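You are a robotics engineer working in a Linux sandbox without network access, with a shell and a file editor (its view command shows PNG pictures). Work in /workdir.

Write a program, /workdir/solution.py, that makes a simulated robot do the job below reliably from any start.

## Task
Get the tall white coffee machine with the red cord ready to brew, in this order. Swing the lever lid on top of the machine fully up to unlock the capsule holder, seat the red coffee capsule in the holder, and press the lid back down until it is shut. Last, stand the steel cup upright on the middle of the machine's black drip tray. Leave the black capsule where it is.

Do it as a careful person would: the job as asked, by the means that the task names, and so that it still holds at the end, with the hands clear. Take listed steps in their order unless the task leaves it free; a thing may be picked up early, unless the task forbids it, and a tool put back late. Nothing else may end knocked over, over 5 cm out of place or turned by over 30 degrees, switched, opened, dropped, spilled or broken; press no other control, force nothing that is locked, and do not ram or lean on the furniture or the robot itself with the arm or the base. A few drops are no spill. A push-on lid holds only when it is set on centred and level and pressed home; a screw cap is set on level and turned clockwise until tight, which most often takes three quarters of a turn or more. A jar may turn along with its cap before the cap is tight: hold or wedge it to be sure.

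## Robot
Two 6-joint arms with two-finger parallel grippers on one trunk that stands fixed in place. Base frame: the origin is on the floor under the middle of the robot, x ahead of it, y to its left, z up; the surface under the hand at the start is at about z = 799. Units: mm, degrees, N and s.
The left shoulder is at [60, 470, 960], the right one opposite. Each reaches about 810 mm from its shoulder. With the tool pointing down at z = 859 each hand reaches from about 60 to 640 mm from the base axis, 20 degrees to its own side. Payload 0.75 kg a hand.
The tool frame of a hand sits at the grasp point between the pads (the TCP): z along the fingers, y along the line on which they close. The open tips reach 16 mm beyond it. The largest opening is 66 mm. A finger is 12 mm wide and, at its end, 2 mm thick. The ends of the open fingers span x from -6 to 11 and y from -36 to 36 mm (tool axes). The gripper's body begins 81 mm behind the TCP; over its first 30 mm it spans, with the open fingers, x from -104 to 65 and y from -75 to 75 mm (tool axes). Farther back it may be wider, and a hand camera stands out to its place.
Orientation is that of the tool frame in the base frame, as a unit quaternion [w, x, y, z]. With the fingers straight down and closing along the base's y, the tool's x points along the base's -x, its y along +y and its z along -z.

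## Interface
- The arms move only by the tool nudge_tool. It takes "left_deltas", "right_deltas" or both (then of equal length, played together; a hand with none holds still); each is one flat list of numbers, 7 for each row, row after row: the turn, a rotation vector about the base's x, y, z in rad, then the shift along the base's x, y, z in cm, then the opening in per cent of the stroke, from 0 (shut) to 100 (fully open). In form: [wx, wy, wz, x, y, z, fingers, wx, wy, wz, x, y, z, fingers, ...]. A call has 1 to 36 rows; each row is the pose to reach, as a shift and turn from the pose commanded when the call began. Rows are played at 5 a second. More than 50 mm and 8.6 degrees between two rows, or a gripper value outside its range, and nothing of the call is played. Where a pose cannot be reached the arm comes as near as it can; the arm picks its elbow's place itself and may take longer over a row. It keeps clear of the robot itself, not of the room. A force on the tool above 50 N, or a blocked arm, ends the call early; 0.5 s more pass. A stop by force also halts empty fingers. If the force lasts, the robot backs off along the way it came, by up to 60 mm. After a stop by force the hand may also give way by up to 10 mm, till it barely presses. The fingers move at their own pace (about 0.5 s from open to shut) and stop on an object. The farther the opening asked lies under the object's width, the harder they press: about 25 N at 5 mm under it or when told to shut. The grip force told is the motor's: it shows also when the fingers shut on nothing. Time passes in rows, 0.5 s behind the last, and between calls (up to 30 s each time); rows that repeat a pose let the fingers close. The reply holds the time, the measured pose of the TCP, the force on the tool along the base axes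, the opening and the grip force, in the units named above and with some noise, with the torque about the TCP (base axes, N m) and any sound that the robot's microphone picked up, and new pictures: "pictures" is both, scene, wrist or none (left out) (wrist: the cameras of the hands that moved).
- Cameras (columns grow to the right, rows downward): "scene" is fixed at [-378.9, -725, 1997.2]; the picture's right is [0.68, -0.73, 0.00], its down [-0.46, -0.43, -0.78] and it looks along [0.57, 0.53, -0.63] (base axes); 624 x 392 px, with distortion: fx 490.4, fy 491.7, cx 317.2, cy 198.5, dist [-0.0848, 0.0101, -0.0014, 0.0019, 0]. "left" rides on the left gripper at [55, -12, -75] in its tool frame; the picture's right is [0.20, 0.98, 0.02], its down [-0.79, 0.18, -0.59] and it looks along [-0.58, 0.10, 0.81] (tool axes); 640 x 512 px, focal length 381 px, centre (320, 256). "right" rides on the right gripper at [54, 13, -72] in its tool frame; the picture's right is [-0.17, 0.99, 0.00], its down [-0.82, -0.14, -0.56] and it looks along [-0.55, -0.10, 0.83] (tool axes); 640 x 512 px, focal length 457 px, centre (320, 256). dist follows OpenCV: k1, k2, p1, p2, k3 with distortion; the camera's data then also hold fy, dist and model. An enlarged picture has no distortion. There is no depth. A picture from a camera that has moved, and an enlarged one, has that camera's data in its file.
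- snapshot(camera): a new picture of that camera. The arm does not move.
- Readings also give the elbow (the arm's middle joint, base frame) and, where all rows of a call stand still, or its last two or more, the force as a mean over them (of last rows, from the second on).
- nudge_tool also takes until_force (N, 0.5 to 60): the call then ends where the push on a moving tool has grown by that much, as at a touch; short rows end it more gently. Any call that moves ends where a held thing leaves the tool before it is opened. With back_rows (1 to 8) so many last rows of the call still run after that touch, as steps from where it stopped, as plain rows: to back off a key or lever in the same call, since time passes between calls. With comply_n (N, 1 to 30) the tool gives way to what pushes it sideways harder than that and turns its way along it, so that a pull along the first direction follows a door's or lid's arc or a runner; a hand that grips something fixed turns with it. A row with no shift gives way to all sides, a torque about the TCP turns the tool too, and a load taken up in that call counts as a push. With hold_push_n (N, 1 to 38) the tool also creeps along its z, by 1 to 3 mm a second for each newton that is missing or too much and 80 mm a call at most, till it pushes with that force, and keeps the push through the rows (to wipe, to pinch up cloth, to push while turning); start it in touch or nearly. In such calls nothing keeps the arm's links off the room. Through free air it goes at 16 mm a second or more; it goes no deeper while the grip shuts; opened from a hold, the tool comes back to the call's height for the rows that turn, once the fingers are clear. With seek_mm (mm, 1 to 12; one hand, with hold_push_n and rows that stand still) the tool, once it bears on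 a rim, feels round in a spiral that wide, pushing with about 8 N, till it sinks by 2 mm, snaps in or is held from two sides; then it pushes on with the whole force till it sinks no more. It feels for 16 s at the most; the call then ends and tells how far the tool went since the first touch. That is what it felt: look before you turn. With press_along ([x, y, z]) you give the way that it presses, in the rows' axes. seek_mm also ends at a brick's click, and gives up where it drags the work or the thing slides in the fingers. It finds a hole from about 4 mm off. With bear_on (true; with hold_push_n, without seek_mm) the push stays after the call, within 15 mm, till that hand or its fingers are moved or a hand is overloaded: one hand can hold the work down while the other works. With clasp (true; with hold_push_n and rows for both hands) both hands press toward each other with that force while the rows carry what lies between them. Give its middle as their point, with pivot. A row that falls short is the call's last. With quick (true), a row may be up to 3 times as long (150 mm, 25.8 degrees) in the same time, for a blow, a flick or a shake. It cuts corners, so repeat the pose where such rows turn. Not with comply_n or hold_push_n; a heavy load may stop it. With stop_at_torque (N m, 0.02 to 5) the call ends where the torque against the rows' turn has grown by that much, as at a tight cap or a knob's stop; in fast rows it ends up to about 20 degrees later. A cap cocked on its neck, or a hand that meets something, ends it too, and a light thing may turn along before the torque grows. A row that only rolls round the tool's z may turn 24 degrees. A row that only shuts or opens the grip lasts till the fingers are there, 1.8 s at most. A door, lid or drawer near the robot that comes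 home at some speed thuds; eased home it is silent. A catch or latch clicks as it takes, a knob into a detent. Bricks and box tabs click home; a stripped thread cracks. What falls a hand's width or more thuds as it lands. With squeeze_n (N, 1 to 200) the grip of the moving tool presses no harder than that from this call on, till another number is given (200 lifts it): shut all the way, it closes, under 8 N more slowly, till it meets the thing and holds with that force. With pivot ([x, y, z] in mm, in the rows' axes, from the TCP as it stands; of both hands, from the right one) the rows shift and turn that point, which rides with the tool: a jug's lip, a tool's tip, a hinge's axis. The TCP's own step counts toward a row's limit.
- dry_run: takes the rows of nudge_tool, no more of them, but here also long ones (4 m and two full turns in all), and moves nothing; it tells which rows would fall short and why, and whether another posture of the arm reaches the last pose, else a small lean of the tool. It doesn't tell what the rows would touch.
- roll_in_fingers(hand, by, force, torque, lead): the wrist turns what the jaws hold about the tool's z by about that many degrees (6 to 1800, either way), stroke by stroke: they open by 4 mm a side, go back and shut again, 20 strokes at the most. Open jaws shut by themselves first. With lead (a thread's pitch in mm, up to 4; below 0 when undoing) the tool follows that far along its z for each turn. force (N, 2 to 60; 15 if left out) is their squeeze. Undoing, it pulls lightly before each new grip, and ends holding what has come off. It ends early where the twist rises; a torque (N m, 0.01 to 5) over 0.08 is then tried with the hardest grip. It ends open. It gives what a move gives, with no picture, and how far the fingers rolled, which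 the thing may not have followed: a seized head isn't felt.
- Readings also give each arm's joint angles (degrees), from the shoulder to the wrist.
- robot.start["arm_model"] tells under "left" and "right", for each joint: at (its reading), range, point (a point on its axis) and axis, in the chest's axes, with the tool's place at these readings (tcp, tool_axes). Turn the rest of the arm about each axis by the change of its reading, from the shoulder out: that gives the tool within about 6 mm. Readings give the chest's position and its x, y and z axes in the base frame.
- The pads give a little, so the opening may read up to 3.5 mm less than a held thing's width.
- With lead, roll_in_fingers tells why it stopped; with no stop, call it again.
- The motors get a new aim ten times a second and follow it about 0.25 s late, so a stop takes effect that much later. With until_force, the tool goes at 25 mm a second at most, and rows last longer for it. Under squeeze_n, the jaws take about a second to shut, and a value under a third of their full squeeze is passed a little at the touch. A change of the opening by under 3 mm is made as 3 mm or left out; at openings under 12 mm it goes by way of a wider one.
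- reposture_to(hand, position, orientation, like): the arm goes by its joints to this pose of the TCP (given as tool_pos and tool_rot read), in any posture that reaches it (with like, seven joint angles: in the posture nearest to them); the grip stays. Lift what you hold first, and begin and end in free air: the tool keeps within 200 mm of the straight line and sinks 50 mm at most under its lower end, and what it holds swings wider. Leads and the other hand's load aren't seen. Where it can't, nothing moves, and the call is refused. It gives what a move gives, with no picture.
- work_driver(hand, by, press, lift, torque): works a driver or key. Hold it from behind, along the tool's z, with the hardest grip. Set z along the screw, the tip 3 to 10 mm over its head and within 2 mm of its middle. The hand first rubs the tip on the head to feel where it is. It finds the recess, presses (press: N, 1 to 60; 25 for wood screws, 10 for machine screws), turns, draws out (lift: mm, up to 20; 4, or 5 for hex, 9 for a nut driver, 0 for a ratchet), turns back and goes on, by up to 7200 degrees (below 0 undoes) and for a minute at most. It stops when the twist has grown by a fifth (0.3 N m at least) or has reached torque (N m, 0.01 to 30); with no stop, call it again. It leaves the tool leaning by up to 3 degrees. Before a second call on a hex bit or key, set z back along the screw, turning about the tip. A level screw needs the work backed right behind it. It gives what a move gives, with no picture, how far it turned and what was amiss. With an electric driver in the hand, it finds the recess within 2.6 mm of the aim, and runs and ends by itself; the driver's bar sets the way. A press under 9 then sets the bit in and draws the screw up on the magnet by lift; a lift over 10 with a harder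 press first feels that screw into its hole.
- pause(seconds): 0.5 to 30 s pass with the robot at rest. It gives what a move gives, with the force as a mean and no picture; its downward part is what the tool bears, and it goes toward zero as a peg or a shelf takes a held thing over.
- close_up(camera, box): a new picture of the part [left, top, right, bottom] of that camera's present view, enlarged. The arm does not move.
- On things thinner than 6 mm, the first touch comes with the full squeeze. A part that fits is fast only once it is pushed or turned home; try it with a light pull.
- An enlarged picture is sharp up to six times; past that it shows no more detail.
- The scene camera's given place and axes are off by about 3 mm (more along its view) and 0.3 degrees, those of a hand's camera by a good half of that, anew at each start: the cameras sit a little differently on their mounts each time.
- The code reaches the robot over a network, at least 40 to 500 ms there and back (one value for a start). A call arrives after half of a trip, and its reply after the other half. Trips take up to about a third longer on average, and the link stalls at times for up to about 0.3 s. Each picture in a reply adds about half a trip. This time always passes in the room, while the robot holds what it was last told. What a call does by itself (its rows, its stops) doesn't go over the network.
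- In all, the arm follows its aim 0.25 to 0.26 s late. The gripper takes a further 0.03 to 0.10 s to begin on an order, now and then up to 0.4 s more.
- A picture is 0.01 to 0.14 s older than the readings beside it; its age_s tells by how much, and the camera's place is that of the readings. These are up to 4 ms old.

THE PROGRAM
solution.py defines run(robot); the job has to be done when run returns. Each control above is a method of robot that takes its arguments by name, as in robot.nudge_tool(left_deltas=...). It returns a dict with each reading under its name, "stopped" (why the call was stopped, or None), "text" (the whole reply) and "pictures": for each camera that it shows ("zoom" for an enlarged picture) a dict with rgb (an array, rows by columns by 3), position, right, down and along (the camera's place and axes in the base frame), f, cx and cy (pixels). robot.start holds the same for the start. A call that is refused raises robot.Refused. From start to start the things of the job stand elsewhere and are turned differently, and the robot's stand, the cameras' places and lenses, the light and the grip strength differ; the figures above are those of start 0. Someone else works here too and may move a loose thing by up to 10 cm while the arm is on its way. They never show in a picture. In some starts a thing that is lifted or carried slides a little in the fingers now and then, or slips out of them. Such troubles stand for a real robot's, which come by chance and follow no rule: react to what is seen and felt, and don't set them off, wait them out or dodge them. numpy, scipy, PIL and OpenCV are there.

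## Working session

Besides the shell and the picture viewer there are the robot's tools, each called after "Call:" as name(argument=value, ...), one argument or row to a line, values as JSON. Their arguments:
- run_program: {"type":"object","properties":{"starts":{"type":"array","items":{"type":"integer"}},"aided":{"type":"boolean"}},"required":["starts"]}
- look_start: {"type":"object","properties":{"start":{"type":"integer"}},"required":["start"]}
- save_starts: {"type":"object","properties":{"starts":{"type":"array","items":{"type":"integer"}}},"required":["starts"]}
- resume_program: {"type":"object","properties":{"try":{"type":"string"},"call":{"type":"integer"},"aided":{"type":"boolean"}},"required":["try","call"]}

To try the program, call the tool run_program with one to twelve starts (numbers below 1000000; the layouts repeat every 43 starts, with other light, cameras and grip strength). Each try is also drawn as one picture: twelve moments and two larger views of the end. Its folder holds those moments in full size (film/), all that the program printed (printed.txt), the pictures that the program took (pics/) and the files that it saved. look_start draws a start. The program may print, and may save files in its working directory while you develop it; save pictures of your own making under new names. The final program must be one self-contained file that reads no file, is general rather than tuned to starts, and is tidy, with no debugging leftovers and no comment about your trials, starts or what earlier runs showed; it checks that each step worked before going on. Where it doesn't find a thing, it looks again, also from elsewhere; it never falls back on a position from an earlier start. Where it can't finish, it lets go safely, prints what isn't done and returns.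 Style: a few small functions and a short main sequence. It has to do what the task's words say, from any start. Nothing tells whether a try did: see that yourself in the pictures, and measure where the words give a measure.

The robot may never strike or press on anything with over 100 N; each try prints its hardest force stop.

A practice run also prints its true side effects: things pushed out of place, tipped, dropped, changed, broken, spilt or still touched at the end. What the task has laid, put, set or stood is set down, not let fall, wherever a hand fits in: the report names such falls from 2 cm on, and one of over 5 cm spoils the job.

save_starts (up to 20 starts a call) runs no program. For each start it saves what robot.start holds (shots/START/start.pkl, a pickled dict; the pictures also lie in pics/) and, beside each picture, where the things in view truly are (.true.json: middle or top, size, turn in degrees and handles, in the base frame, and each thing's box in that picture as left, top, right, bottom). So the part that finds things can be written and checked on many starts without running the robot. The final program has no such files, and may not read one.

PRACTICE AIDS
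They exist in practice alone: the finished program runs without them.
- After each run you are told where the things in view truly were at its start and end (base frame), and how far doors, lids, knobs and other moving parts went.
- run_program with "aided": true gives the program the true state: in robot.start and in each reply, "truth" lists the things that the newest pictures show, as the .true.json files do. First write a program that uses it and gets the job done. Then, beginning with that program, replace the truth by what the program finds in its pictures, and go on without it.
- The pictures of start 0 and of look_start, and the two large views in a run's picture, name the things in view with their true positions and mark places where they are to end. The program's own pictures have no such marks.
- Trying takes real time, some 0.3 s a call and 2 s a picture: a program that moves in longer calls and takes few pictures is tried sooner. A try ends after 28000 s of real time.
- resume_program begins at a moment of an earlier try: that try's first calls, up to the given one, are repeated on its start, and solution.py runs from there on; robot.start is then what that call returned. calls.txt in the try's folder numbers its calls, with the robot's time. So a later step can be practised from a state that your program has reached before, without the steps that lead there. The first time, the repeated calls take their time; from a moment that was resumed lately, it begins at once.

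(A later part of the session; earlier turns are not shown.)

```bash
cd /workdir && sed -n 1,480p solution.py
```

```text
"""Gets the capsule coffee machine ready: lid up, red capsule in, lid down, cup on the tray.

Units are mm and degrees, poses are 4x4 matrices. The scene camera finds things roughly; a hand's
camera then measures them from close by, which cancels the error in that arm's readings.
"""
from contextlib import suppress
from copy import copy
from itertools import product

import cv2
import numpy as np
from scipy.ndimage import map_coordinates
from scipy.optimize import least_squares
from scipy.spatial.transform import Rotation

X, Y, Z = np.eye(3)


class Trouble(Exception):
    """A step did not work out; it may be tried again."""


# ---------------------------------------------------------------- geometry

def shift(*offset):
    pose = np.eye(4)
    pose[:3, 3] = np.hstack(offset)
    return pose


def turn(axis, angle=1):
    pose = np.eye(4)
    pose[:3, :3] = cv2.Rodrigues(np.radians(angle * np.asarray(axis, float)))[0]
    return pose


def about(pivot, motion):
    return shift(pivot) @ motion @ shift(-pivot)


def apply(pose, points):
    return np.asarray(points) @ pose[:3, :3].T + pose[:3, 3]


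def rotation_between(start, end):
    return Rotation.from_matrix(end[:3, :3] @ start[:3, :3].T).as_rotvec(degrees=True)


def blend(start, end, part):
    """The pose that lies this part of the way from start to end."""
    swing = about(start[:3, 3], turn(rotation_between(start, end), part))
    return shift(part * (end - start)[:3, 3]) @ swing @ start


def distance(a, b):
    return np.linalg.norm((a - b)[:3, 3])


def heading_of(vector):
    return np.degrees(np.arctan2(vector[1], vector[0]))


def tilt_of(pose):
    return np.degrees(np.arccos(np.clip(pose[2, 2], -1, 1)))


def tool(point, heading, pitch):
    """A hand pose whose fingers point along heading, pitch degrees below level."""
    return shift(point) @ turn(Z, heading) @ turn(Y, 90 + pitch)


def slab(centre, half, radius=0.0, axis=2, steps=4):
    """Corner points of a box whose edges along one axis are rounded."""
    i, j = [k for k in range(3) if k != axis]
    points = []
    for a, b, c in product((-1, 1), repeat=3):
        for angle in np.linspace(0, np.pi / 2, steps + 1 if radius else 1):
            point = np.zeros(3)
            point[i] = a * (half[i] - radius + radius * np.cos(angle))
            point[j] = b * (half[j] - radius + radius * np.sin(angle))
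            point[axis] = c * half[axis]
            points.append(point)
    return np.unique(np.round(points, 3), axis=0) + centre


def ring(radius, height, count=32):
    angles = np.linspace(0, 2 * np.pi, count, endpoint=False)
    return np.c_[radius * np.cos(angles), radius * np.sin(angles), np.full(count, height)]


# ---------------------------------------------------------------- shapes
# The machine's frame: origin on the counter under its middle, x towards its back, z up.
# A part is (corners of a convex solid, +1 if darker than its surroundings, the way it faces).

TRAY = np.array([-77.0, 0, 67])
HOLDER = np.array([-50.0, 0, 305])
SEAT = HOLDER + 27 * Z
HOLDER_RIM = 318
HINGE = np.array([25.0, 0, 335])
LID_SHUT, LID_OPEN = 1.7, 100
HEAD = np.r_[slab((-32, 0, 257), (83, 60, 32), 40), slab((-32, 0, 257), (71, 48, 48), 28)]
TAB = np.r_[slab((-110.3, 0, 346.5), (13, 17, 2.8), 2, axis=1, steps=2), slab((-90, 0, 343.7), (0, 17, 0))]
SKIRT = slab((-50, 0, 315), (38, 40, 9))
STRIPES = [(slab(TRAY + 8.88 * k * X, (2, 35.6, 0)), -1, Z) for k in range(-3, 4)]
BODY_PARTS = [(np.r_[slab((-76, -0.8, 65.4), (63, 65.2, 1.6), 48), slab((-76, 33, 65.4), (63, 31.4, 1.6), 31)], 1, Z),
              (slab((-116.3, 0, 272), (0, 17.7, 6.1)), 1, -X),
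              (slab((-13.5, 60.5, 257), (30, 1, 36.3), 17, axis=1), 1, Y),
              (slab((-13.5, -60.5, 257), (30, 1, 36.3), 17, axis=1), 1, -Y)]
TAB_PARTS = [(TAB, 1, None)]
SHUT_PARTS = BODY_PARTS + TAB_PARTS
OPEN_PARTS = BODY_PARTS + [(slab(HOLDER + 6.3 * Z, (29.3, 29.3, 6.3), 1.5, steps=1), 1, None),
                           (slab((27.8, 0, 313.5), (11, 29, 8.5), 1.5, steps=1), 1, None)]

# The capsule's frame: origin in the middle of its flange. The cup's: in the middle of its rim.
CAPSULE_PARTS = [(np.r_[ring(19.5, -1), ring(19.5, 1)], 1, None),
                 (np.r_[ring(14, -25.8), ring(17.4, -1)], 1, None)]

# The finger on the tool's +y side, shut.
FINGER = np.array([(x, y, z) for xs, ys, z in [((-1, 9.5), (0, 2), 16), ((-21, 19), (5, 22), -35),
                                               ((-27, 28), (7, 26), -52), ((-20, 20), (8, 27), -62)]
                   for x in xs for y in ys])


# ---------------------------------------------------------------- the arms

UPPER_ARM, FOREARM, HAND, ELBOW_KINK, STROKE = 305.85, 300.0, 199.7, 11.23, 66.0
JOINT_RANGE = np.array([(-165, -95, 26, -150, 14, -160), (165, 68, 172, 150, 121, 160)])
ERROR_AT_FIRST = np.array([2, 1, 1, 2.5, 2, 2, 15, 15, 10])
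ERROR_DRIFT = np.array([0.05, 0.05, 0.1, 0.2, 0.3, 0.2, 2, 2, 2])


def strain(joints):
    """The degrees by which the arm's weight bends each joint, and by which friction holds it back."""
    wrist = turn(Y, joints[1] + joints[2]) @ turn(Z, joints[3])
    hand = (wrist @ turn(Y, joints[4]))[:3, 2]
    elbow = wrist[0, 2] + 0.22 * hand[0]
    shoulder = np.sin(np.radians(joints[1] + ELBOW_KINK)) + 0.78 * elbow
    _, bend, twist = np.cross(Z, hand) @ wrist[:3, :3]
    return (np.array([0, 1.02 * shoulder, 0.35 * elbow, 0.5 * twist, 0.22 * bend, 0]),
            np.array([0.15, 0.43 + 0.57 * abs(shoulder), 0.5, 0.16, 0.22, 0.18]))


def eased(rows):
    """The parts of a way that are done after each of a few more than so many rows."""
    speeds = np.convolve(np.ones(1 + int(rows)), (1, 3, 3, 1) if rows > 2 else (1,))
    return np.cumsum(speeds) / speeds.sum()


class Arm:
    """One arm. Its readings lie off the truth by an error in each joint and in its base's place.

    That error is learned from what the hand's camera sees, and all poses here allow for it.
    """

    def __init__(self, robot, side):
        self.robot, self.side = robot, side
        self.sign = 1 if side == 'right' else -1
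        self.shoulder = np.add(robot.start['arm_model'][side]['point'][1], robot.start['chest position'])
        self.error, self.variance = np.zeros(9), np.diag(ERROR_AT_FIRST ** 2)
        self.opening = STROKE
        self.held, self.held_at = None, None
        self.drag, self.trim, self.adrift = np.zeros(6), np.zeros(6), 0
        self.read(robot.start)
        self.goal = self.joints
        self.command = self.forward(self.joints - strain(self.joints)[0] / 2)
        picture = robot.start['pictures'][side]
        self.eye = apply(np.linalg.inv(self.reading), picture['position'])
        self.sight = np.asarray(picture['along']) @ self.reading[:3, :3]

    def read(self, reply):
        w, x, y, z = reply[self.side + '_tool_rot']
        self.reading = shift(reply[self.side + '_tool_pos'])
        self.reading[:3, :3] = Rotation.from_quat([x, y, z, w]).as_matrix()
        self.joints = self.inverse(self.reading)
        self.gap, self.heard = reply[self.side + '_finger_gap'], reply.get('heard') or ''

    def forward(self, joints):
        upper = shift(self.shoulder) @ turn(Z, joints[0]) @ turn(Y, joints[1] + ELBOW_KINK)
        fore = upper @ shift(UPPER_ARM * Z) @ turn(Y, joints[2] - ELBOW_KINK) @ shift(FOREARM * Z)
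        return fore @ turn(Z, joints[3]) @ turn(Y, joints[4]) @ turn(Z, joints[5]) @ shift(HAND * Z)

    def inverse(self, reading):
        wrist = apply(reading, -HAND * Z) - self.shoulder
        span = np.linalg.norm(wrist)
        lean, at_shoulder, at_wrist = np.degrees(np.arccos(np.clip(
            [wrist[2] / span, (UPPER_ARM ** 2 + span ** 2 - FOREARM ** 2) / (2 * UPPER_ARM * span),
             (FOREARM ** 2 + span ** 2 - UPPER_ARM ** 2) / (2 * FOREARM * span)], -1, 1)))
        hand = turn(Y, -lean - at_wrist) @ turn(Z, -heading_of(wrist)) @ reading
        return np.array([heading_of(wrist), lean - at_shoulder - ELBOW_KINK, at_shoulder + at_wrist + ELBOW_KINK,
                         heading_of(hand[:, 2]), tilt_of(hand), heading_of((-hand[2, 0], hand[2, 1]))])

    def at(self, joints, change=0):
        """Where the hand truly is at these joint readings."""
        error = self.error + change
        return shift(error[6:]) @ self.forward(joints + error[:6])

    @property
    def pose(self):
        return self.at(self.joints)

    @property
    def load(self):
        return [apply(self.held_at, self.held.body())] if self.held else []

    def correct(self, motion, point, doubt):
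        """Learns that what the camera saw round a point truly lies off by this motion (a Kalman filter).

        Doubt is how uncertain its three shifts and three turns are. Gives the motion that was adopted.
        """
        def effect(of):
            return np.r_[apply(of, point) - point, rotation_between(np.eye(4), of)]

        undo = np.linalg.inv(self.pose)
        slopes = np.transpose([100 * effect(self.at(self.joints, step / 100) @ undo) for step in np.eye(9)])
        variance = self.variance + np.diag(ERROR_DRIFT ** 2)
        gain = variance @ slopes.T @ np.linalg.inv(slopes @ variance @ slopes.T + np.diag(np.square(doubt)))
        self.error, self.variance = self.error + gain @ effect(motion), variance - gain @ slopes @ variance
        return self.pose @ undo

    def solve(self, pose):
        return self.inverse(shift(-self.error[6:]) @ pose) - self.error[:6]

    def ease(self, pose):
        """By how many degrees the joints stay inside their range at this pose."""
        joints = self.solve(pose)
        return min((joints - JOINT_RANGE[0]).min(), (JOINT_RANGE[1] - joints).min())

    def drawn_in(self, joints, shoulder, rise):
        """These joints with the upper arm swung back to that angle and the hand raised."""
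        back = max(0, min(joints[1] - shoulder, JOINT_RANGE[1, 2] - joints[2]))
        drawn = self.forward(joints + back * np.array([0, -1, 1, 0, 0, 0]))
        return self.inverse(shift(rise * Z) @ drawn).clip(*JOINT_RANGE)

    def bearing(self, point):
        return heading_of(point - self.shoulder)

    def play(self, commands, **options):
        """Sends commanded poses to the robot."""
        for first in range(0, len(commands), 36):
            batch = commands[first:first + 36]
            rows = [np.r_[np.radians(rotation_between(self.command, pose)), (pose - self.command)[:3, 3] / 10,
                          100 * self.opening / STROKE] for pose in batch]
            reply = self.robot.nudge_tool(**{self.side + '_deltas': np.ravel(rows).tolist()}, **options)
            self.read(reply)
            self.command = batch[-1]
            if reply['stopped']:
                self.goal, self.command, self.drag, self.adrift = self.joints, self.reading, np.zeros(6), 3
                raise Trouble(f"the {self.side} arm was stopped: {reply['stopped']}")

    def follow(self, path, touching=False):
        """Moves along a path of joint angles, aiming ahead of each joint by its friction."""
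        commands = [self.command]
        for joints in path:
            droop, friction = strain(joints)
            self.drag = np.clip(self.drag + (joints - self.goal) / 0.12, -1, 1)
            self.trim = self.trim * np.exp(-np.abs(joints - self.goal) / 15)
            self.goal = joints
            start, end = commands[-1], self.forward(joints + self.drag * (friction + self.trim) - droop)
            rows = 1 + int(max(distance(start, end) / 48, np.linalg.norm(rotation_between(start, end)) / 8.3))
            commands += [blend(start, end, (k + 1) / rows) for k in range(rows)]
        self.play(commands[1:])
        if touching:
            return
        if self.adrift:  # after a stop, only the next moves tell which pose the robot counts its rows from
            self.command = self.reading @ np.linalg.inv(self.forward(self.goal)) @ self.command
            self.adrift -= 1
        else:
            self.trim = np.clip(self.trim + 0.7 * self.drag * (self.goal - self.joints), -friction / 2, 0.4)
        self.goal = self.joints

    def line(self, *poses, speed=60, touching=False):
        """Moves the hand straight through these poses, at speed mm a second, easing in and out."""
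        stops = [self.at(self.goal), *poses]
        rows = np.cumsum([0] + [max(distance(a, b) * 5 / speed, np.linalg.norm(rotation_between(a, b)) / 4, 0.01)
                                for a, b in zip(stops, poses)])
        path = []
        for part in np.interp(rows[-1] * eased(rows[-1]), rows, range(len(stops))):
            leg = min(int(part), len(poses) - 1)
            path.append(self.solve(blend(stops[leg], stops[leg + 1], part - leg)))
        return self.follow(path, touching)

    def settle(self, pose, speed=60, within=1.5):
        """Moves straight to a pose through free air, and makes up for what the arm falls short."""
        for _ in range(3):
            self.line(pose, speed=speed)
            if distance(pose, self.pose) < within:
                break

    def swing(self, joints):
        """Moves smoothly to these joint angles."""
        start, pace = self.goal, 4 if self.held else 7
        rows = np.max(np.abs(joints - start) * (1.5, 1.2, 1, 0.6, 1, 0.6)) / pace
        self.follow([start + (joints - start) * part for part in eased(rows)])

    def relax(self):
        """Stays where it is and stops pressing on what it touches."""
        self.goal, self.drag = self.joints, np.zeros(6)
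        self.follow([self.joints])

    def lower(self, pose, doubt):
        """Lowers the hand till its load is borne, which is within doubt of this pose."""
        self.line(shift(doubt * Z) @ pose, speed=40)
        lags = [self.pose[2, 3] - pose[2, 3] - doubt]
        for height in np.arange(doubt - 2.5, -doubt - 7, -2.5):
            self.line(shift(height * Z) @ pose, touching=True)
            lags.append(self.pose[2, 3] - pose[2, 3] - height)
            if lags[-1] > max(min(lags), -1) + 3.5:
                break
        self.relax()

    def fingers(self, opening, squeeze=200):
        self.opening = opening
        self.play([self.command] * 3, squeeze_n=squeeze)

    def finger_solids(self, gap):
        return [(FINGER + gap / 2 * Y) * (1, side, 1) for side in (1, -1)]

    def vantage(self, target, heading, dip, span):
        """The hand pose at which its camera looks down by dip at the target, span mm away."""
        pose = tool(target, heading, dip + np.degrees(np.arctan2(-self.sight[0], self.sight[2])))
        return pose @ shift(-self.eye - span * self.sight)

    def carrying(self, place, heading):
        """The hand pose with this heading at which the held thing is upright at that place."""
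        grip = np.linalg.inv(self.held_at)
        return shift(place) @ turn(Z, heading + 90 - heading_of(grip[:, 1])) @ grip

    def look(self):
        self.read(self.robot.pause(seconds=0.5))
        view = View(self.robot.snapshot(camera=self.side)['pictures'][self.side])
        fingers = [apply(self.pose, solid) for solid in self.finger_solids(self.gap)]
        return view.moved(self.pose @ np.linalg.inv(self.reading)).behind(*fingers)


# ---------------------------------------------------------------- fitting shapes to pictures

class View:
    """One picture, its camera, and the parts of it that are known to be hidden."""

    def __init__(self, picture):
        self.rgb = cv2.GaussianBlur(np.asarray(picture['rgb'], np.float32), (0, 0), 0.8)
        self.eye = np.array(picture['position'], float)
        self.axes = np.array([picture['right'], picture['down'], picture['along']])
        self.focal = np.array([picture['f'], picture.get('fy', picture['f'])])
        self.centre = np.array([picture['cx'], picture['cy']]) - 0.5
        self.dist = np.array(picture.get('dist', np.zeros(5)), float)
        self.hidden = np.zeros(self.rgb.shape[:2], bool)

    def moved(self, motion):
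        """The same picture, with the camera's place corrected by this motion."""
        view = copy(self)
        view.eye, view.axes = apply(motion, self.eye), self.axes @ motion[:3, :3].T
        return view

    def behind(self, *solids):
        """The same picture, without what these convex solids cover."""
        view, hidden = copy(self), self.hidden.astype(np.uint8)
        for solid in solids:
            hull = cv2.convexHull(self.pixels(solid).astype(np.int32))
            cv2.fillConvexPoly(hidden, hull, 1)
            cv2.polylines(hidden, [hull], True, 1, 24)
        view.hidden = hidden > 0
        return view

    def depth(self, points):
        return (np.asarray(points) - self.eye) @ self.axes[2]

    def pixels(self, points):
        local = (np.asarray(points) - self.eye) @ self.axes.T
        x, y = (local[..., k] / np.maximum(local[..., 2], 5) for k in (0, 1))
        k1, k2, p1, p2, k3 = self.dist
        r = np.minimum(x * x + y * y, 3)
        gain = 1 + r * (k1 + r * (k2 + r * k3)) + 2 * p1 * y + 2 * p2 * x
        return np.stack([x * gain + p2 * r, y * gain + p1 * r], -1) * self.focal + self.centre

    def ray(self, pixel):
        """The step in space for each mm of depth, through this pixel."""
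        flat = ((np.asarray(pixel) - self.centre) / self.focal).reshape(1, 1, 2)
        return np.append(cv2.undistortPoints(flat, np.eye(3), self.dist), 1) @ self.axes

    def channel(self, weights):
        return np.where(self.hidden, np.nan, self.rgb @ np.float32(weights))

    def grey(self):
        return self.channel((0, 0.4, 0.6))


def sample(image, pixels):
    return map_coordinates(image, [pixels[..., 1], pixels[..., 0]], order=1, cval=np.nan)


def covered(view, solid, points):
    """Which points fall, in the picture, on this convex solid."""
    hull = cv2.convexHull(view.pixels(solid).astype(np.float32))
    return np.array([cv2.pointPolygonTest(hull, tuple(p), True) > -1 for p in view.pixels(points)], bool)


def outline(view, solid, spacing):
    """Points on a convex solid's silhouette, with their outward normals in the picture."""
    pixels = view.pixels(solid)
    first = cv2.convexHull(pixels.astype(np.float32), returnPoints=False)[:, 0]
    second = np.roll(first, -1)
    sides = pixels[second] - pixels[first]
    lengths = np.linalg.norm(sides, axis=1) + 1e-9
    ends = np.cumsum(lengths)
    stations = np.linspace(0, ends[-1], int(np.clip(ends[-1] / spacing, 18, 160)), endpoint=False)
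    k = np.searchsorted(ends, stations, side='right')
    left = ((ends[k] - stations) / lengths[k])[:, None]
    return solid[first[k]] * left + solid[second[k]] * (1 - left), sides[k, ::-1] * (1, -1) / lengths[k, None]


def contour(view, pose, parts):
    """The visible outline points of all parts, with normals that point from dark to bright."""
    points, normals = [np.zeros((0, 3))], [np.zeros((0, 2))]
    for corners, sign, facing in parts:
        solid = apply(pose, corners)
        sight = view.eye - solid.mean(0)
        if facing is not None and sight @ pose[:3, :3] @ facing < 0.25 * np.linalg.norm(sight):
            continue
        on, out = outline(view, solid, 4 if sign > 0 else 12)
        seen = sample(view.hidden.astype(np.float32), view.pixels(on)) == 0
        if parts is CAPSULE_PARTS:
            seen &= ~covered(view, apply(pose, next(c for c, _, _ in parts if c is not corners)), on)
        elif facing is Z:
            seen &= ~covered(view, apply(pose, HEAD), on)
        points.append(on[seen])
        normals.append(sign * out[seen])
    return np.concatenate(points), np.concatenate(normals)


def find_edges(image, pixels, normals, reach):
    """How far along each normal the picture turns brighter; NaN where it doesn't."""
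    steps = np.arange(-reach - 1, reach + 1.01, 0.25)
    profile = sample(image, pixels[:, None] + steps[:, None] * normals[:, None])
    slope = np.nan_to_num(profile[:, 6:] - profile[:, :-6]) / 1.5
    peak = (slope[:, 1:-1] >= slope[:, 2:]) & (slope[:, 1:-1] >= slope[:, :-2]) & (slope[:, 1:-1] > 3)
    merit = peak * slope[:, 1:-1] * np.exp(-0.5 * (steps[4:-4] / reach) ** 2)
    return np.where(peak.any(1), steps[4:-4][merit.argmax(1)], np.nan)


def adjust(view, pose, points, misfit, spread, tolerance):
    """Moves pose, by about spread (3 shifts, 3 turns) at most, till the points' misfit is least."""
    def motion(x):
        return shift(x[:3] * spread[:3]) @ about(points.mean(0), turn(x[3:] * spread[3:]))

    def residuals(x):
        miss = misfit(view.pixels(apply(motion(x), points))).ravel() / tolerance
        return np.r_[np.sign(miss) * np.sqrt(np.log1p(miss ** 2)), x]

    return motion(least_squares(residuals, np.zeros(6), ftol=1e-4).x) @ pose


def fit(view, image, pose, parts, spread, reaches=(12, 8, 5, 3)):
    """Draws the parts' outlines onto the picture's edges. Gives the pose and the share that match."""
    for reach in reaches + (None,):
        points, normals = contour(view, pose, parts)
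        pixels = view.pixels(points)
        offsets = find_edges(image, pixels, normals, reach or 6)
        found = np.isfinite(offsets)
        if found.sum() < 16:
            return pose, 0.0
        if reach is None:
            return pose, np.mean(np.abs(offsets) < 2)
        edges, across = (pixels + offsets[:, None] * normals)[found], normals[found]
        pose = adjust(view, pose, points[found], lambda p: ((p - edges) * across).sum(1), spread, reach / 4)


def align(view, image, pose, parts, span):
    """A first match for fit: slides the outlines up to span pixels over the picture."""
    points, normals = contour(view, pose, parts)
    if len(points) < 16:
        return pose
    level = np.log(cv2.GaussianBlur(image, (0, 0), 2) + 25)
    slides = np.array(list(product(np.arange(-span, span + 1, 3), repeat=2)))[:, None]
    pixels = view.pixels(points)
    matches = []
    for roll, scale in product((-4, 0, 4), (0.95, 1, 1.05)):
        placed = scale * (pixels - pixels.mean(0)) @ turn(Z, roll)[:2, :2] + pixels.mean(0)
        some, step = placed[::2] + slides, 4 * normals[::2]
        contrast = np.nan_to_num(sample(level, some + step) - sample(level, some - step), nan=0.2)
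```

```bash
cd /workdir && sed -n 481,930p solution.py
```

```text
        merit = np.clip(contrast, -1, 0.6).mean(1)
        matches.append((merit.max(), placed + slides[merit.argmax()]))
    goal = max(matches, key=lambda match: match[0])[1]
    swing = np.cross(view.ray(pixels.mean(0)), view.ray(goal.mean(0))) / np.sum(view.ray(goal.mean(0)) ** 2)
    motion = about(view.eye, turn(np.degrees(swing)))
    return adjust(view, motion @ pose, apply(motion, points), lambda p: p - goal, (8, 8, 8, 3, 3, 3), 20)


def best_match(matches, enough):
    """The best of these (candidate, merit) pairs; the search ends at the first that is good enough."""
    best = (None, -np.inf)
    for match in matches:
        best = max(best, match, key=lambda m: m[1])
        if best[1] > enough:
            break
    return best


def peaks(places, scores, apart, count):
    """Indices of the best places that lie apart from each other."""
    scores, best = np.nan_to_num(scores, nan=-np.inf), []
    for _ in range(min(count, len(places))):
        best.append(scores.argmax())
        scores[np.linalg.norm(places - places[best[-1]], axis=1) < apart] = -np.inf
    return best


# ---------------------------------------------------------------- recognising things

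def machine_likeness(view, white, places, heading):
    """For each place, how well a dark tray and side panels on a white body show there."""
    def shade(points):
        pixels = view.pixels(places[:, None] + apply(turn(Z, heading), points))
        return np.nan_to_num(sample(white, pixels), nan=0.4)

    def contrast(bright, dark):
        return np.quantile(shade(bright), 0.35, axis=1) - np.quantile(shade(dark), 0.65, axis=1)

    merit = contrast(slab(TRAY - 6 * Z, (69, 72, 0), 44, steps=3), ring(48, 0, 10) + TRAY)
    merit += 0.5 * contrast(ring(30, 352, 6) - 45 * X, [TAB.mean(0)])
    for side in (-1, 1):
        panel = np.array([-13.5, 61 * side, 257])
        around = panel + [(-45, 0, -15), (-45, 0, 15), (-65, 0, 0), (42, 0, -15), (42, 0, 15)]
        sight = view.eye - places - 257 * Z
        facing = sight @ turn(Z, heading)[:3, 1] * side / np.linalg.norm(sight, axis=1)
        merit += np.clip(facing, 0, 0.6) * contrast(around, panel + ring(18, 0, 5)[:, [0, 2, 1]])
    return merit


def machine_candidates(view):
    """Rough poses at which the machine may stand on the counter, facing the robot; best first."""
    white = (view.rgb / np.percentile(view.rgb, 97, axis=(0, 1))).min(2).clip(0, 0.9)

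    def search(xs, ys, headings, count):
        places = np.array(list(product(xs, ys, [800.0])))
        merit = np.array([machine_likeness(view, white, places, heading) for heading in headings])
        return [(places[k], headings[merit[:, k].argmax()], merit[:, k].max())
                for k in peaks(places, merit.max(0), 60, count)]

    near = np.arange(-24, 25, 3)
    found = [search(place[0] + near, place[1] + near, heading + near[3:-3], 1)[0] for place, heading, _ in
             search(np.arange(250, 900, 12), np.arange(-1150, 300, 12), np.arange(-72, 49, 12), 6)]
    return [shift(place) @ turn(Z, heading) for place, heading, _ in sorted(found, key=lambda f: -f[2])]


def fit_machine(view, guess, parts, span, spread):
    """The machine's pose near the guess, and the share of its outlines that match the picture."""
    image = view.grey()
    pose, _ = fit(view, image, align(view, image, guess, parts, span), parts, spread, (12, 12, 8, 5))
    pose, _ = fit(view, image, pose, parts + STRIPES, spread, (3, 3))
    return fit(view, image, pose, parts, spread, ())


def counter_grid(machine, height):
    """Points at this height over the stretch of counter that lies before the robot."""
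    grid = apply(machine, list(product(np.arange(-380, 130, 4), np.arange(-300, 1000, 4), [height])))
    return grid[grid[:, 0] > 150]


def dark_discs(view, places, inner, outer, count, contrast):
    """The places at which a dark disc stands out most from a brighter ring around it."""
    level = np.log(view.channel((0.8, 0.2, 0)) + 15)
    inside = sample(level, view.pixels(places[:, None] + np.r_[ring(inner, 0, 10), ring(inner / 2, 0, 3)]))
    around = sample(level, view.pixels(places[:, None] + ring(outer, 0, 16)))
    merit = np.quantile(around, 0.2, axis=1) - np.quantile(inside, 0.7, axis=1)
    return [places[k] for k in peaks(places, merit, outer, count) if merit[k] > contrast]


def red_spots(view, places, count):
    """The places that are much redder than a ring around them."""
    redness = np.log((view.rgb[..., 0] + 8) / (view.rgb[..., 1] + 8))
    inside = sample(redness, view.pixels(places[:, None] + ring(10, 0, 8)))
    around = sample(redness, view.pixels(places[:, None] + ring(45, 0, 12)))
    merit = np.median(inside, axis=1) - np.quantile(around, 0.8, axis=1)
    return [places[k] for k in peaks(places, merit, 50, count) if merit[k] > 0.15]


def patches(mask):
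    """Middle and area of each patch in the mask."""
    borders, _ = cv2.findContours(mask.astype(np.uint8), cv2.RETR_EXTERNAL, cv2.CHAIN_APPROX_SIMPLE)
    moments = [cv2.moments(cv2.convexHull(border)) for border in borders]
    return [(np.array([m['m10'], m['m01']]) / m['m00'], m['m00']) for m in moments if m['m00'] > 6]


class Capsule:
    """The red capsule: how it is recognised and held."""
    name = 'red capsule'
    radius, height, height_doubt = 19.5, 27.0, 2
    parts = CAPSULE_PARTS
    opening, squeeze, held_gaps, shows_in_hand = STROKE, 15, (24, 44), True
    pitches = (72, 45, 58)  # the hand's pitch, best first; the last fits into the machine

    def __init__(self):
        self.pose = None

    def candidates(self, view, machine):
        return [shift(place + 9 * Z) for place in red_spots(view, counter_grid(machine, 18), 3)]

    def shading(self, view):
        """A picture in which it shows dark, and a mask of what has its colour."""
        return view.channel((-0.8, 1, 0)), (view.channel((-0.5, 1, 0)) < -4) & (view.rgb[..., 0] > 40)

    def measure(self, view, guess, tilt):
        """Its pose in this picture near the guess, or None. It may seem to lean by about tilt."""
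        (image, mask), middle = self.shading(view), apply(guess, -9 * Z)
        scale = view.focal[0] / view.depth(middle)
        places = [view.eye + view.ray(pixel) * view.depth(middle)
                  for pixel, area in patches(mask) if 400 < area / scale ** 2 < 2600]
        if not places:
            return None
        centred = shift(min(places - middle, key=np.linalg.norm)) @ guess
        starts = [about(apply(pose, -9 * Z), turn(view.axes[0], lean)) @ pose
                  for lean in (0, -2 * tilt, 2 * tilt) for pose in (centred, guess)]
        reaches = tuple(max(3, round(scale * mm)) for mm in (5, 3.5, 2, 1, 0.7))
        spread = (7, 7, 7, tilt, tilt, 0.1)
        pose, share = best_match((fit(view, image, start, self.parts, spread, reaches) for start in starts), 0.9)
        return pose if share > 0.75 else None

    def grips(self, pitch):
        """Hand poses in its own frame that hold it across the flange."""
        return [tool(np.zeros(3), 0, pitch) @ shift(-2.5, 0, -2)]

    def body(self):
        return np.r_[ring(19.5, 0, 8), ring(13, -27, 8)]


class BlackCapsule(Capsule):
    """The capsule that the hands have to keep clear of."""
    name = 'black capsule'

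    def candidates(self, view, machine):
        return [shift(place + 9 * Z) for place in dark_discs(view, counter_grid(machine, 18), 11, 36, 4, 0.4)]

    def shading(self, view):
        image = view.channel((0.8, 0.2, 0))
        return image, image < 0.45 * np.nanmedian(image)


class Cup:
    """The steel cup. It is too wide for the fingers, so they pinch its wall."""
    name = 'steel cup'
    opening, squeeze, held_gaps, shows_in_hand = 50, 12, (1, 22), False
    pitches = (65, 55, 36, 45)
    wall, height_doubt = 2.0, 20

    def __init__(self):
        self.pose = None
        self.radius, self.height = 34.5, 80.0

    @property
    def parts(self):
        return [(ring(self.radius - self.wall, 0), 1, None)]

    def candidates(self, view, machine):
        places = counter_grid(machine, self.height)
        places = places[view.eye[2] - places[:, 2] > 0.4 * np.linalg.norm(view.eye - places, axis=1)]
        for solid in (HEAD, slab(TRAY, (70, 70, 0), 40)):
            places = places[~covered(view, apply(machine, solid), places)]
        return [shift(place) for place in dark_discs(view, places, 24, 46, 7, 0.05)]

    def measure(self, view, guess, tilt):
        """Its pose in this picture near the guess, or None. It may seem to lean by about tilt."""
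        image = view.grey()
        scale = view.focal[0] / view.depth(guess[:3, 3])
        starts = align(view, image, guess, self.parts, min(32 * scale, 66)), guess
        spread = 3 * (view.depth(guess[:3, 3]) / 8,) + (tilt, tilt, 0.1)
        pose, share = best_match((fit(view, image, start, self.parts, spread, (10, 8, 5, 3)) for start in starts), 0.9)
        return pose if share > 0.65 else None

    def grips(self, pitch):
        """Hand poses in its own frame that pinch the wall to the left or to the right."""
        chord = 22 / np.tan(np.radians(pitch - 15)) + 8
        inner = self.radius - self.wall
        across = (np.sqrt(max(inner ** 2 - chord ** 2 / 4, 200)) + self.radius) / 2
        return [tool((chord / 2 - 8, side * across, -22), 0, pitch) @ shift(-9.5, 0, -16) for side in (1, -1)]

    def body(self):
        return np.concatenate([ring(self.radius, -self.height * k / 2, 12) for k in range(3)])


# ---------------------------------------------------------------- the workplace

# What the hands keep clear of, in the machine's frame: (middle, half sizes, corner radius).
MACHINE_BLOCKS = [((0, 0, 33), (145, 75, 33), 45), ((75, 0, 130), (85, 50, 130), 15),
                  ((-32, 0, 257), (84, 62, 48), 40), ((-117, 0, 243), (4, 28, 9), 0),
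                  ((-78, 0, 204), (8, 8, 10), 8), ((400, 0, 500), (240, 2000, 1000), 0)]
LID_BLOCK = ((-45, 0, 331), (80, 50, 26), 30)
ROBOT_STAND = ((0, 0, 425), (195, 610, 425), 0)
# Points on the gripper's rail, its two cameras and the wrist, in the tool frame.
HAND_BODY = np.array(list(product((-22, 22), (-75, -38, 0, 38, 75), (-76, -106)))
                     + list(product((45, 66), (-22, 22), (-68, -86)))
                     + [(x, y, z) for x, z in ((-103, -92), (-82, -102), (-62, -112), (-110, -122))
                        for y in (-21, 0, 21)]
                     + list(product((-35, 40), (-35, 35), (-140, -200, -240))))
# Ways round obstacles, shortest first: (the upper arm's angle at most, rise of the hand).
DETOURS = [(90, 0), (90, 30), (90, 65), (20, 0), (90, 110), (0, 0), (-20, 0), (-20, 110), (-40, 0), (-60, 0)]


def block_distance(points, middle, half, radius):
    beyond = np.abs(points - middle) - half
    flat = beyond[:, :2] + radius
    sides = np.c_[np.linalg.norm(flat.clip(0), axis=1) + flat.max(1).clip(None, 0) - radius, beyond[:, 2]]
    return (np.linalg.norm(sides.clip(0), axis=1) + sides.max(1).clip(None, 0)).min()


class Workplace:
    """The robot, what it knows of the machine and the loose things, and its ways among them."""

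    def __init__(self, robot):
        self.robot = robot
        self.arms = self.right, self.left = Arm(robot, 'right'), Arm(robot, 'left')
        self.things = self.capsule, self.cup, self.spare = Capsule(), Cup(), BlackCapsule()
        self.machine, self.lid, self.surveyed = None, 0, False
        self.scene = View(robot.start['pictures']['scene'])

    @property
    def slant(self):
        """1 or -1: which way the right hand has to veer from its arm to face the machine."""
        return np.copysign(1, heading_of(self.machine[:, 0]) - self.right.bearing(self.machine[:3, 3]))

    def place_machine(self, seen):
        """Takes the machine to stand upright where it was seen."""
        self.machine = shift(apply(seen, TRAY)) @ turn(Z, heading_of(seen[:, 0])) @ shift(-TRAY)

    def lid_pose(self, angle):
        return self.machine @ about(HINGE, turn(Y, angle))

    def overview(self):
        self.scene = View(self.robot.snapshot(camera='scene')['pictures']['scene'])
        return self.scene

    def close_up(self, point, half_size):
        size = np.array(self.scene.rgb.shape[1::-1])
        half = np.clip(half_size * self.scene.focal[0] / self.scene.depth(point), 30, 190) * size / size[1]
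        middle = np.clip(self.scene.pixels(point), half, size - half)
        box = np.r_[middle - half, middle + half].astype(int).tolist()
        return View(self.robot.close_up(camera='scene', box=box)['pictures']['zoom'])

    def room(self, points, but=None):
        """How far these points are from the nearest obstacle, leaving out the counter and one thing."""
        gaps = [block_distance(points, *ROBOT_STAND)]
        gaps += [block_distance(points, arm.shoulder - 50 * Z, (75, 75, 90), 75) for arm in self.arms]
        for thing in self.things:
            if thing is not but and thing.pose is not None:
                half = (thing.radius, thing.radius, thing.height / 2)
                gaps.append(block_distance(apply(np.linalg.inv(thing.pose), points), -half[2] * Z, half, half[0]))
        if self.machine is not None:
            local = apply(np.linalg.inv(self.machine), points)
            gaps += [block_distance(local, *block) for block in MACHINE_BLOCKS]
            gaps.append(block_distance(apply(np.linalg.inv(self.lid_pose(self.lid)), points), *LID_BLOCK))
        return min(gaps)

    def hand_room(self, arm, pose, gap, but=None, load=()):
        """How far the hand, with the points of its load, is from the nearest obstacle or the counter."""
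        fingers = np.concatenate(arm.finger_solids(gap))
        points = apply(pose, np.vstack([HAND_BODY, fingers, (fingers + np.roll(fingers, -4, 0)) / 2, *load]))
        above = np.inf if self.machine is None else points[:, 2].min() - self.machine[2, 3]
        return min(self.room(points, but), above + 5)

    def shortfall(self, arm, route):
        """By how much a route of joint angles comes too near to things, or takes a load off the counter."""
        poses = np.array([arm.at(at) for a, b in zip(route, route[1:]) for at in np.linspace(a, b, 14)])
        rooms = np.array([self.hand_room(arm, pose, arm.gap, arm.held, arm.load) for pose in poses])
        wanted = [min(30, *(rooms[end] - 2 + distance(pose, poses[end]) / 15 for end in (0, -1))) for pose in poses]
        lack = max(wanted - rooms)
        if arm.held:
            depths = apply(np.linalg.inv(self.machine), poses[:, :3, 3])[:, 0]
            lack = max(lack, (min(depths[0], depths[-1], -230) - depths.min()) / 10 - 1)
        return lack

    def travel(self, arm, joints):
        """Swings the arm to these joints, raising it and drawing it in as far as it takes to pass everything."""
        routes = []
        for out, back in sorted(product(range(len(DETOURS)), repeat=2), key=sum):
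            stops = [arm.drawn_in(end, *DETOURS[k]) for end, k in ((arm.joints, out), (joints, back)) if k]
            routes.append([arm.joints, *stops, joints])
        route, merit = best_match(((route, -self.shortfall(arm, route)) for route in routes), 0)
        for stop in route[1:]:
            if np.abs(stop - arm.joints).max() > 2:
                arm.swing(stop)

    def reach(self, arm, pose):
        if arm.ease(pose) < -8:
            raise Trouble(f'the {arm.side} hand cannot get to {pose[:3, 3].round()}')
        self.travel(arm, arm.solve(pose))

    def park(self, arm, outward=0):
        """Folds the arm back over the robot's stand, turned outward by so many degrees."""
        self.travel(arm, np.array([-arm.sign * outward, -62, 147, 0, 75, 0.0]))

    def uncover(self, point):
        """Parks each arm where it doesn't hide this point from the scene camera."""
        sight = np.linspace(point, self.scene.eye, 60)
        for arm in self.arms:
            def margin(outward):
                links = apply(shift(arm.shoulder) @ turn(Z, -arm.sign * outward),
                              [(-230, 0, 200), (-80, 0, 210), (60, 0, 220), (190, 0, 170), (130, 0, 60)])
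                return min(np.linalg.norm(sight[:, None] - links, axis=2).min(), 190) - abs(outward) / 10
            self.park(arm, max((0, -35, 35, 70, 105), key=margin))

    def look_out(self, arm, bearing):
        """A picture of the counter in this direction, taken with the hand raised high."""
        arm.opening = STROKE
        self.travel(arm, np.array([bearing, -36, 96, 0, 108, 0.0]))
        return arm.look()

    def outlooks(self):
        """Pictures to look for the machine in: the scene with the arm here and there, then from the hand."""
        for outward in (-self.right.joints[0], 105, -35, 35):
            self.park(self.right, outward)
            yield self.overview()
        for bearing in (15, -40):
            yield self.look_out(self.right, bearing)

    def find_machine(self):
        parts = BODY_PARTS if self.lid > 2 else SHUT_PARTS
        for wide in self.outlooks():
            for rough in machine_candidates(wide)[:3]:
                view, tilt = (self.close_up(apply(rough, (-45, 0, 190)), 210), 0.2) if wide is self.scene else (wide, 3)
                guesses = [rough @ about(-60 * X, turn(Z, angle)) for angle in (0, -14, 14)]
                spread = (20, 20, 8, tilt, tilt, 8)
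                pose, share = best_match((fit_machine(view, guess, parts, 24, spread) for guess in guesses), 0.88)
                if share > 0.7:
                    return self.place_machine(pose)
        if self.machine is None:
            raise Trouble('the coffee machine was not found')

    def glimpse(self, thing, view, tilt):
        """The thing's pose on the counter as this picture of a hand's camera shows it, or None."""
        for guess in thing.candidates(view, self.machine)[:3]:
            seen = thing.measure(view, guess, tilt)
            if seen is not None and distance(seen, guess) < view.depth(guess[:3, 3]) / 7:
                return seen
        return None

    def spot(self, thing):
        """The thing's pose on the counter as the scene camera shows it now, or None."""
        view = self.overview()
        for guess in thing.candidates(view, self.machine):
            pose = thing.measure(self.close_up(guess[:3, 3], 100), guess, 0.2)
            if pose is not None:
                stretch = (guess[2, 3] - view.eye[2]) / (pose[2, 3] - view.eye[2])
                if 0.85 < stretch < 1.15:
                    if thing is self.cup:
                        thing.radius = thing.wall + stretch * (thing.radius - thing.wall)
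                    return shift(view.eye + stretch * (pose[:3, 3] - view.eye))
        return None


# ---------------------------------------------------------------- the machine and its lid

def machine_in(work, view, parts):
    """The machine's pose as these parts of it show in a picture of the right hand's camera."""
    guesses = [about(view.eye, turn(view.axes[2], roll)) @ work.machine for roll in (0, -7, 7)]
    seen, share = best_match((fit_machine(view, guess, parts, 75, (12, 12, 12, 3, 3, 3)) for guess in guesses), 0.88)
    if share < 0.76:
        work.surveyed = False
        raise Trouble('the machine does not show where it was expected')
    return seen


def sight_machine(work, view, parts):
    """Corrects the right arm's readings by the machine in its picture. Gives the camera's correction."""
    seen = machine_in(work, view, parts)
    points, _ = contour(view, seen, parts)
    doubt = np.repeat((0.5, 50 / np.linalg.norm(points.std(0))), 3)
    return work.right.correct(work.machine @ np.linalg.inv(seen), points.mean(0), doubt)


def look_from(work, target, heading, dip, span):
    """A picture of this point of the machine, taken with the open right hand."""
    work.right.opening = STROKE
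    work.reach(work.right, work.machine @ work.right.vantage(target, heading, dip, span))
    return work.right.look()


def view_from(work, target, heading, dip, span, parts, *in_the_way):
    """Such a picture, after the arm's readings have been corrected by these parts in it."""
    view = look_from(work, target, heading, dip, span)
    return view.moved(sight_machine(work, view.behind(*in_the_way), parts))


def view_front(work):
    """Looks at the machine's front. Once the arm's error is known there, this shows if the machine has shifted."""
    view = look_from(work, (-105, 0, 215), 0, 45, 300)
    if work.surveyed:
        work.place_machine(machine_in(work, view, BODY_PARTS))
    return view.moved(sight_machine(work, view, BODY_PARTS))


def view_top(work):
    """Looks at the raised lid from a little to one side. The holder gleams too much there to correct the arm by."""
    view = look_from(work, (-15, 0, 372), 24, 12, 225)
    capsule = apply(work.machine @ shift(SEAT), work.capsule.body())
    return view.moved(work.machine @ np.linalg.inv(machine_in(work, view.behind(capsule), OPEN_PARTS)))


def askew(work, point):
    """A heading for a nearly level hand at this point of the machine that keeps the wrist bent."""
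    return work.right.bearing(apply(work.machine, point)) - heading_of(work.machine[:, 0]) + 23 * work.slant


def survey(work):
    """Finds the machine and the loose things, and learns the right arm's error from two postures."""
    work.park(work.left)
    first_look = work.machine is None
    work.find_machine()
    if first_look:
        for thing in work.things:
            thing.pose = work.spot(thing)
    view_front(work)
    view_from(work, (-95, 0, 160), askew(work, TRAY), 12, 260, BODY_PARTS)
    work.surveyed = True


def lid_angle(work, view):
    """The lid's angle, told by where its copper tab shows."""
    level = np.log((view.channel(Z) + 15) / (view.channel(Y) + 15)) / 0.15

    def contrast(angle):
        points, normals = contour(view, work.lid_pose(angle), TAB_PARTS)
        pixels, across = view.pixels(points), np.multiply.outer((2, 4, 6), normals)
        steps = sample(level, pixels + across) - sample(level, pixels - across)
        return np.nan_to_num(steps).clip(-1, 1).sum() / (steps.size + 24)

    angle = max(np.arange(-4, LID_OPEN + 6, 0.5), key=contrast)
    if contrast(angle) < 0.25:
        raise Trouble("the lid's tab was not found")
    return np.clip(angle, 0, LID_OPEN)
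```

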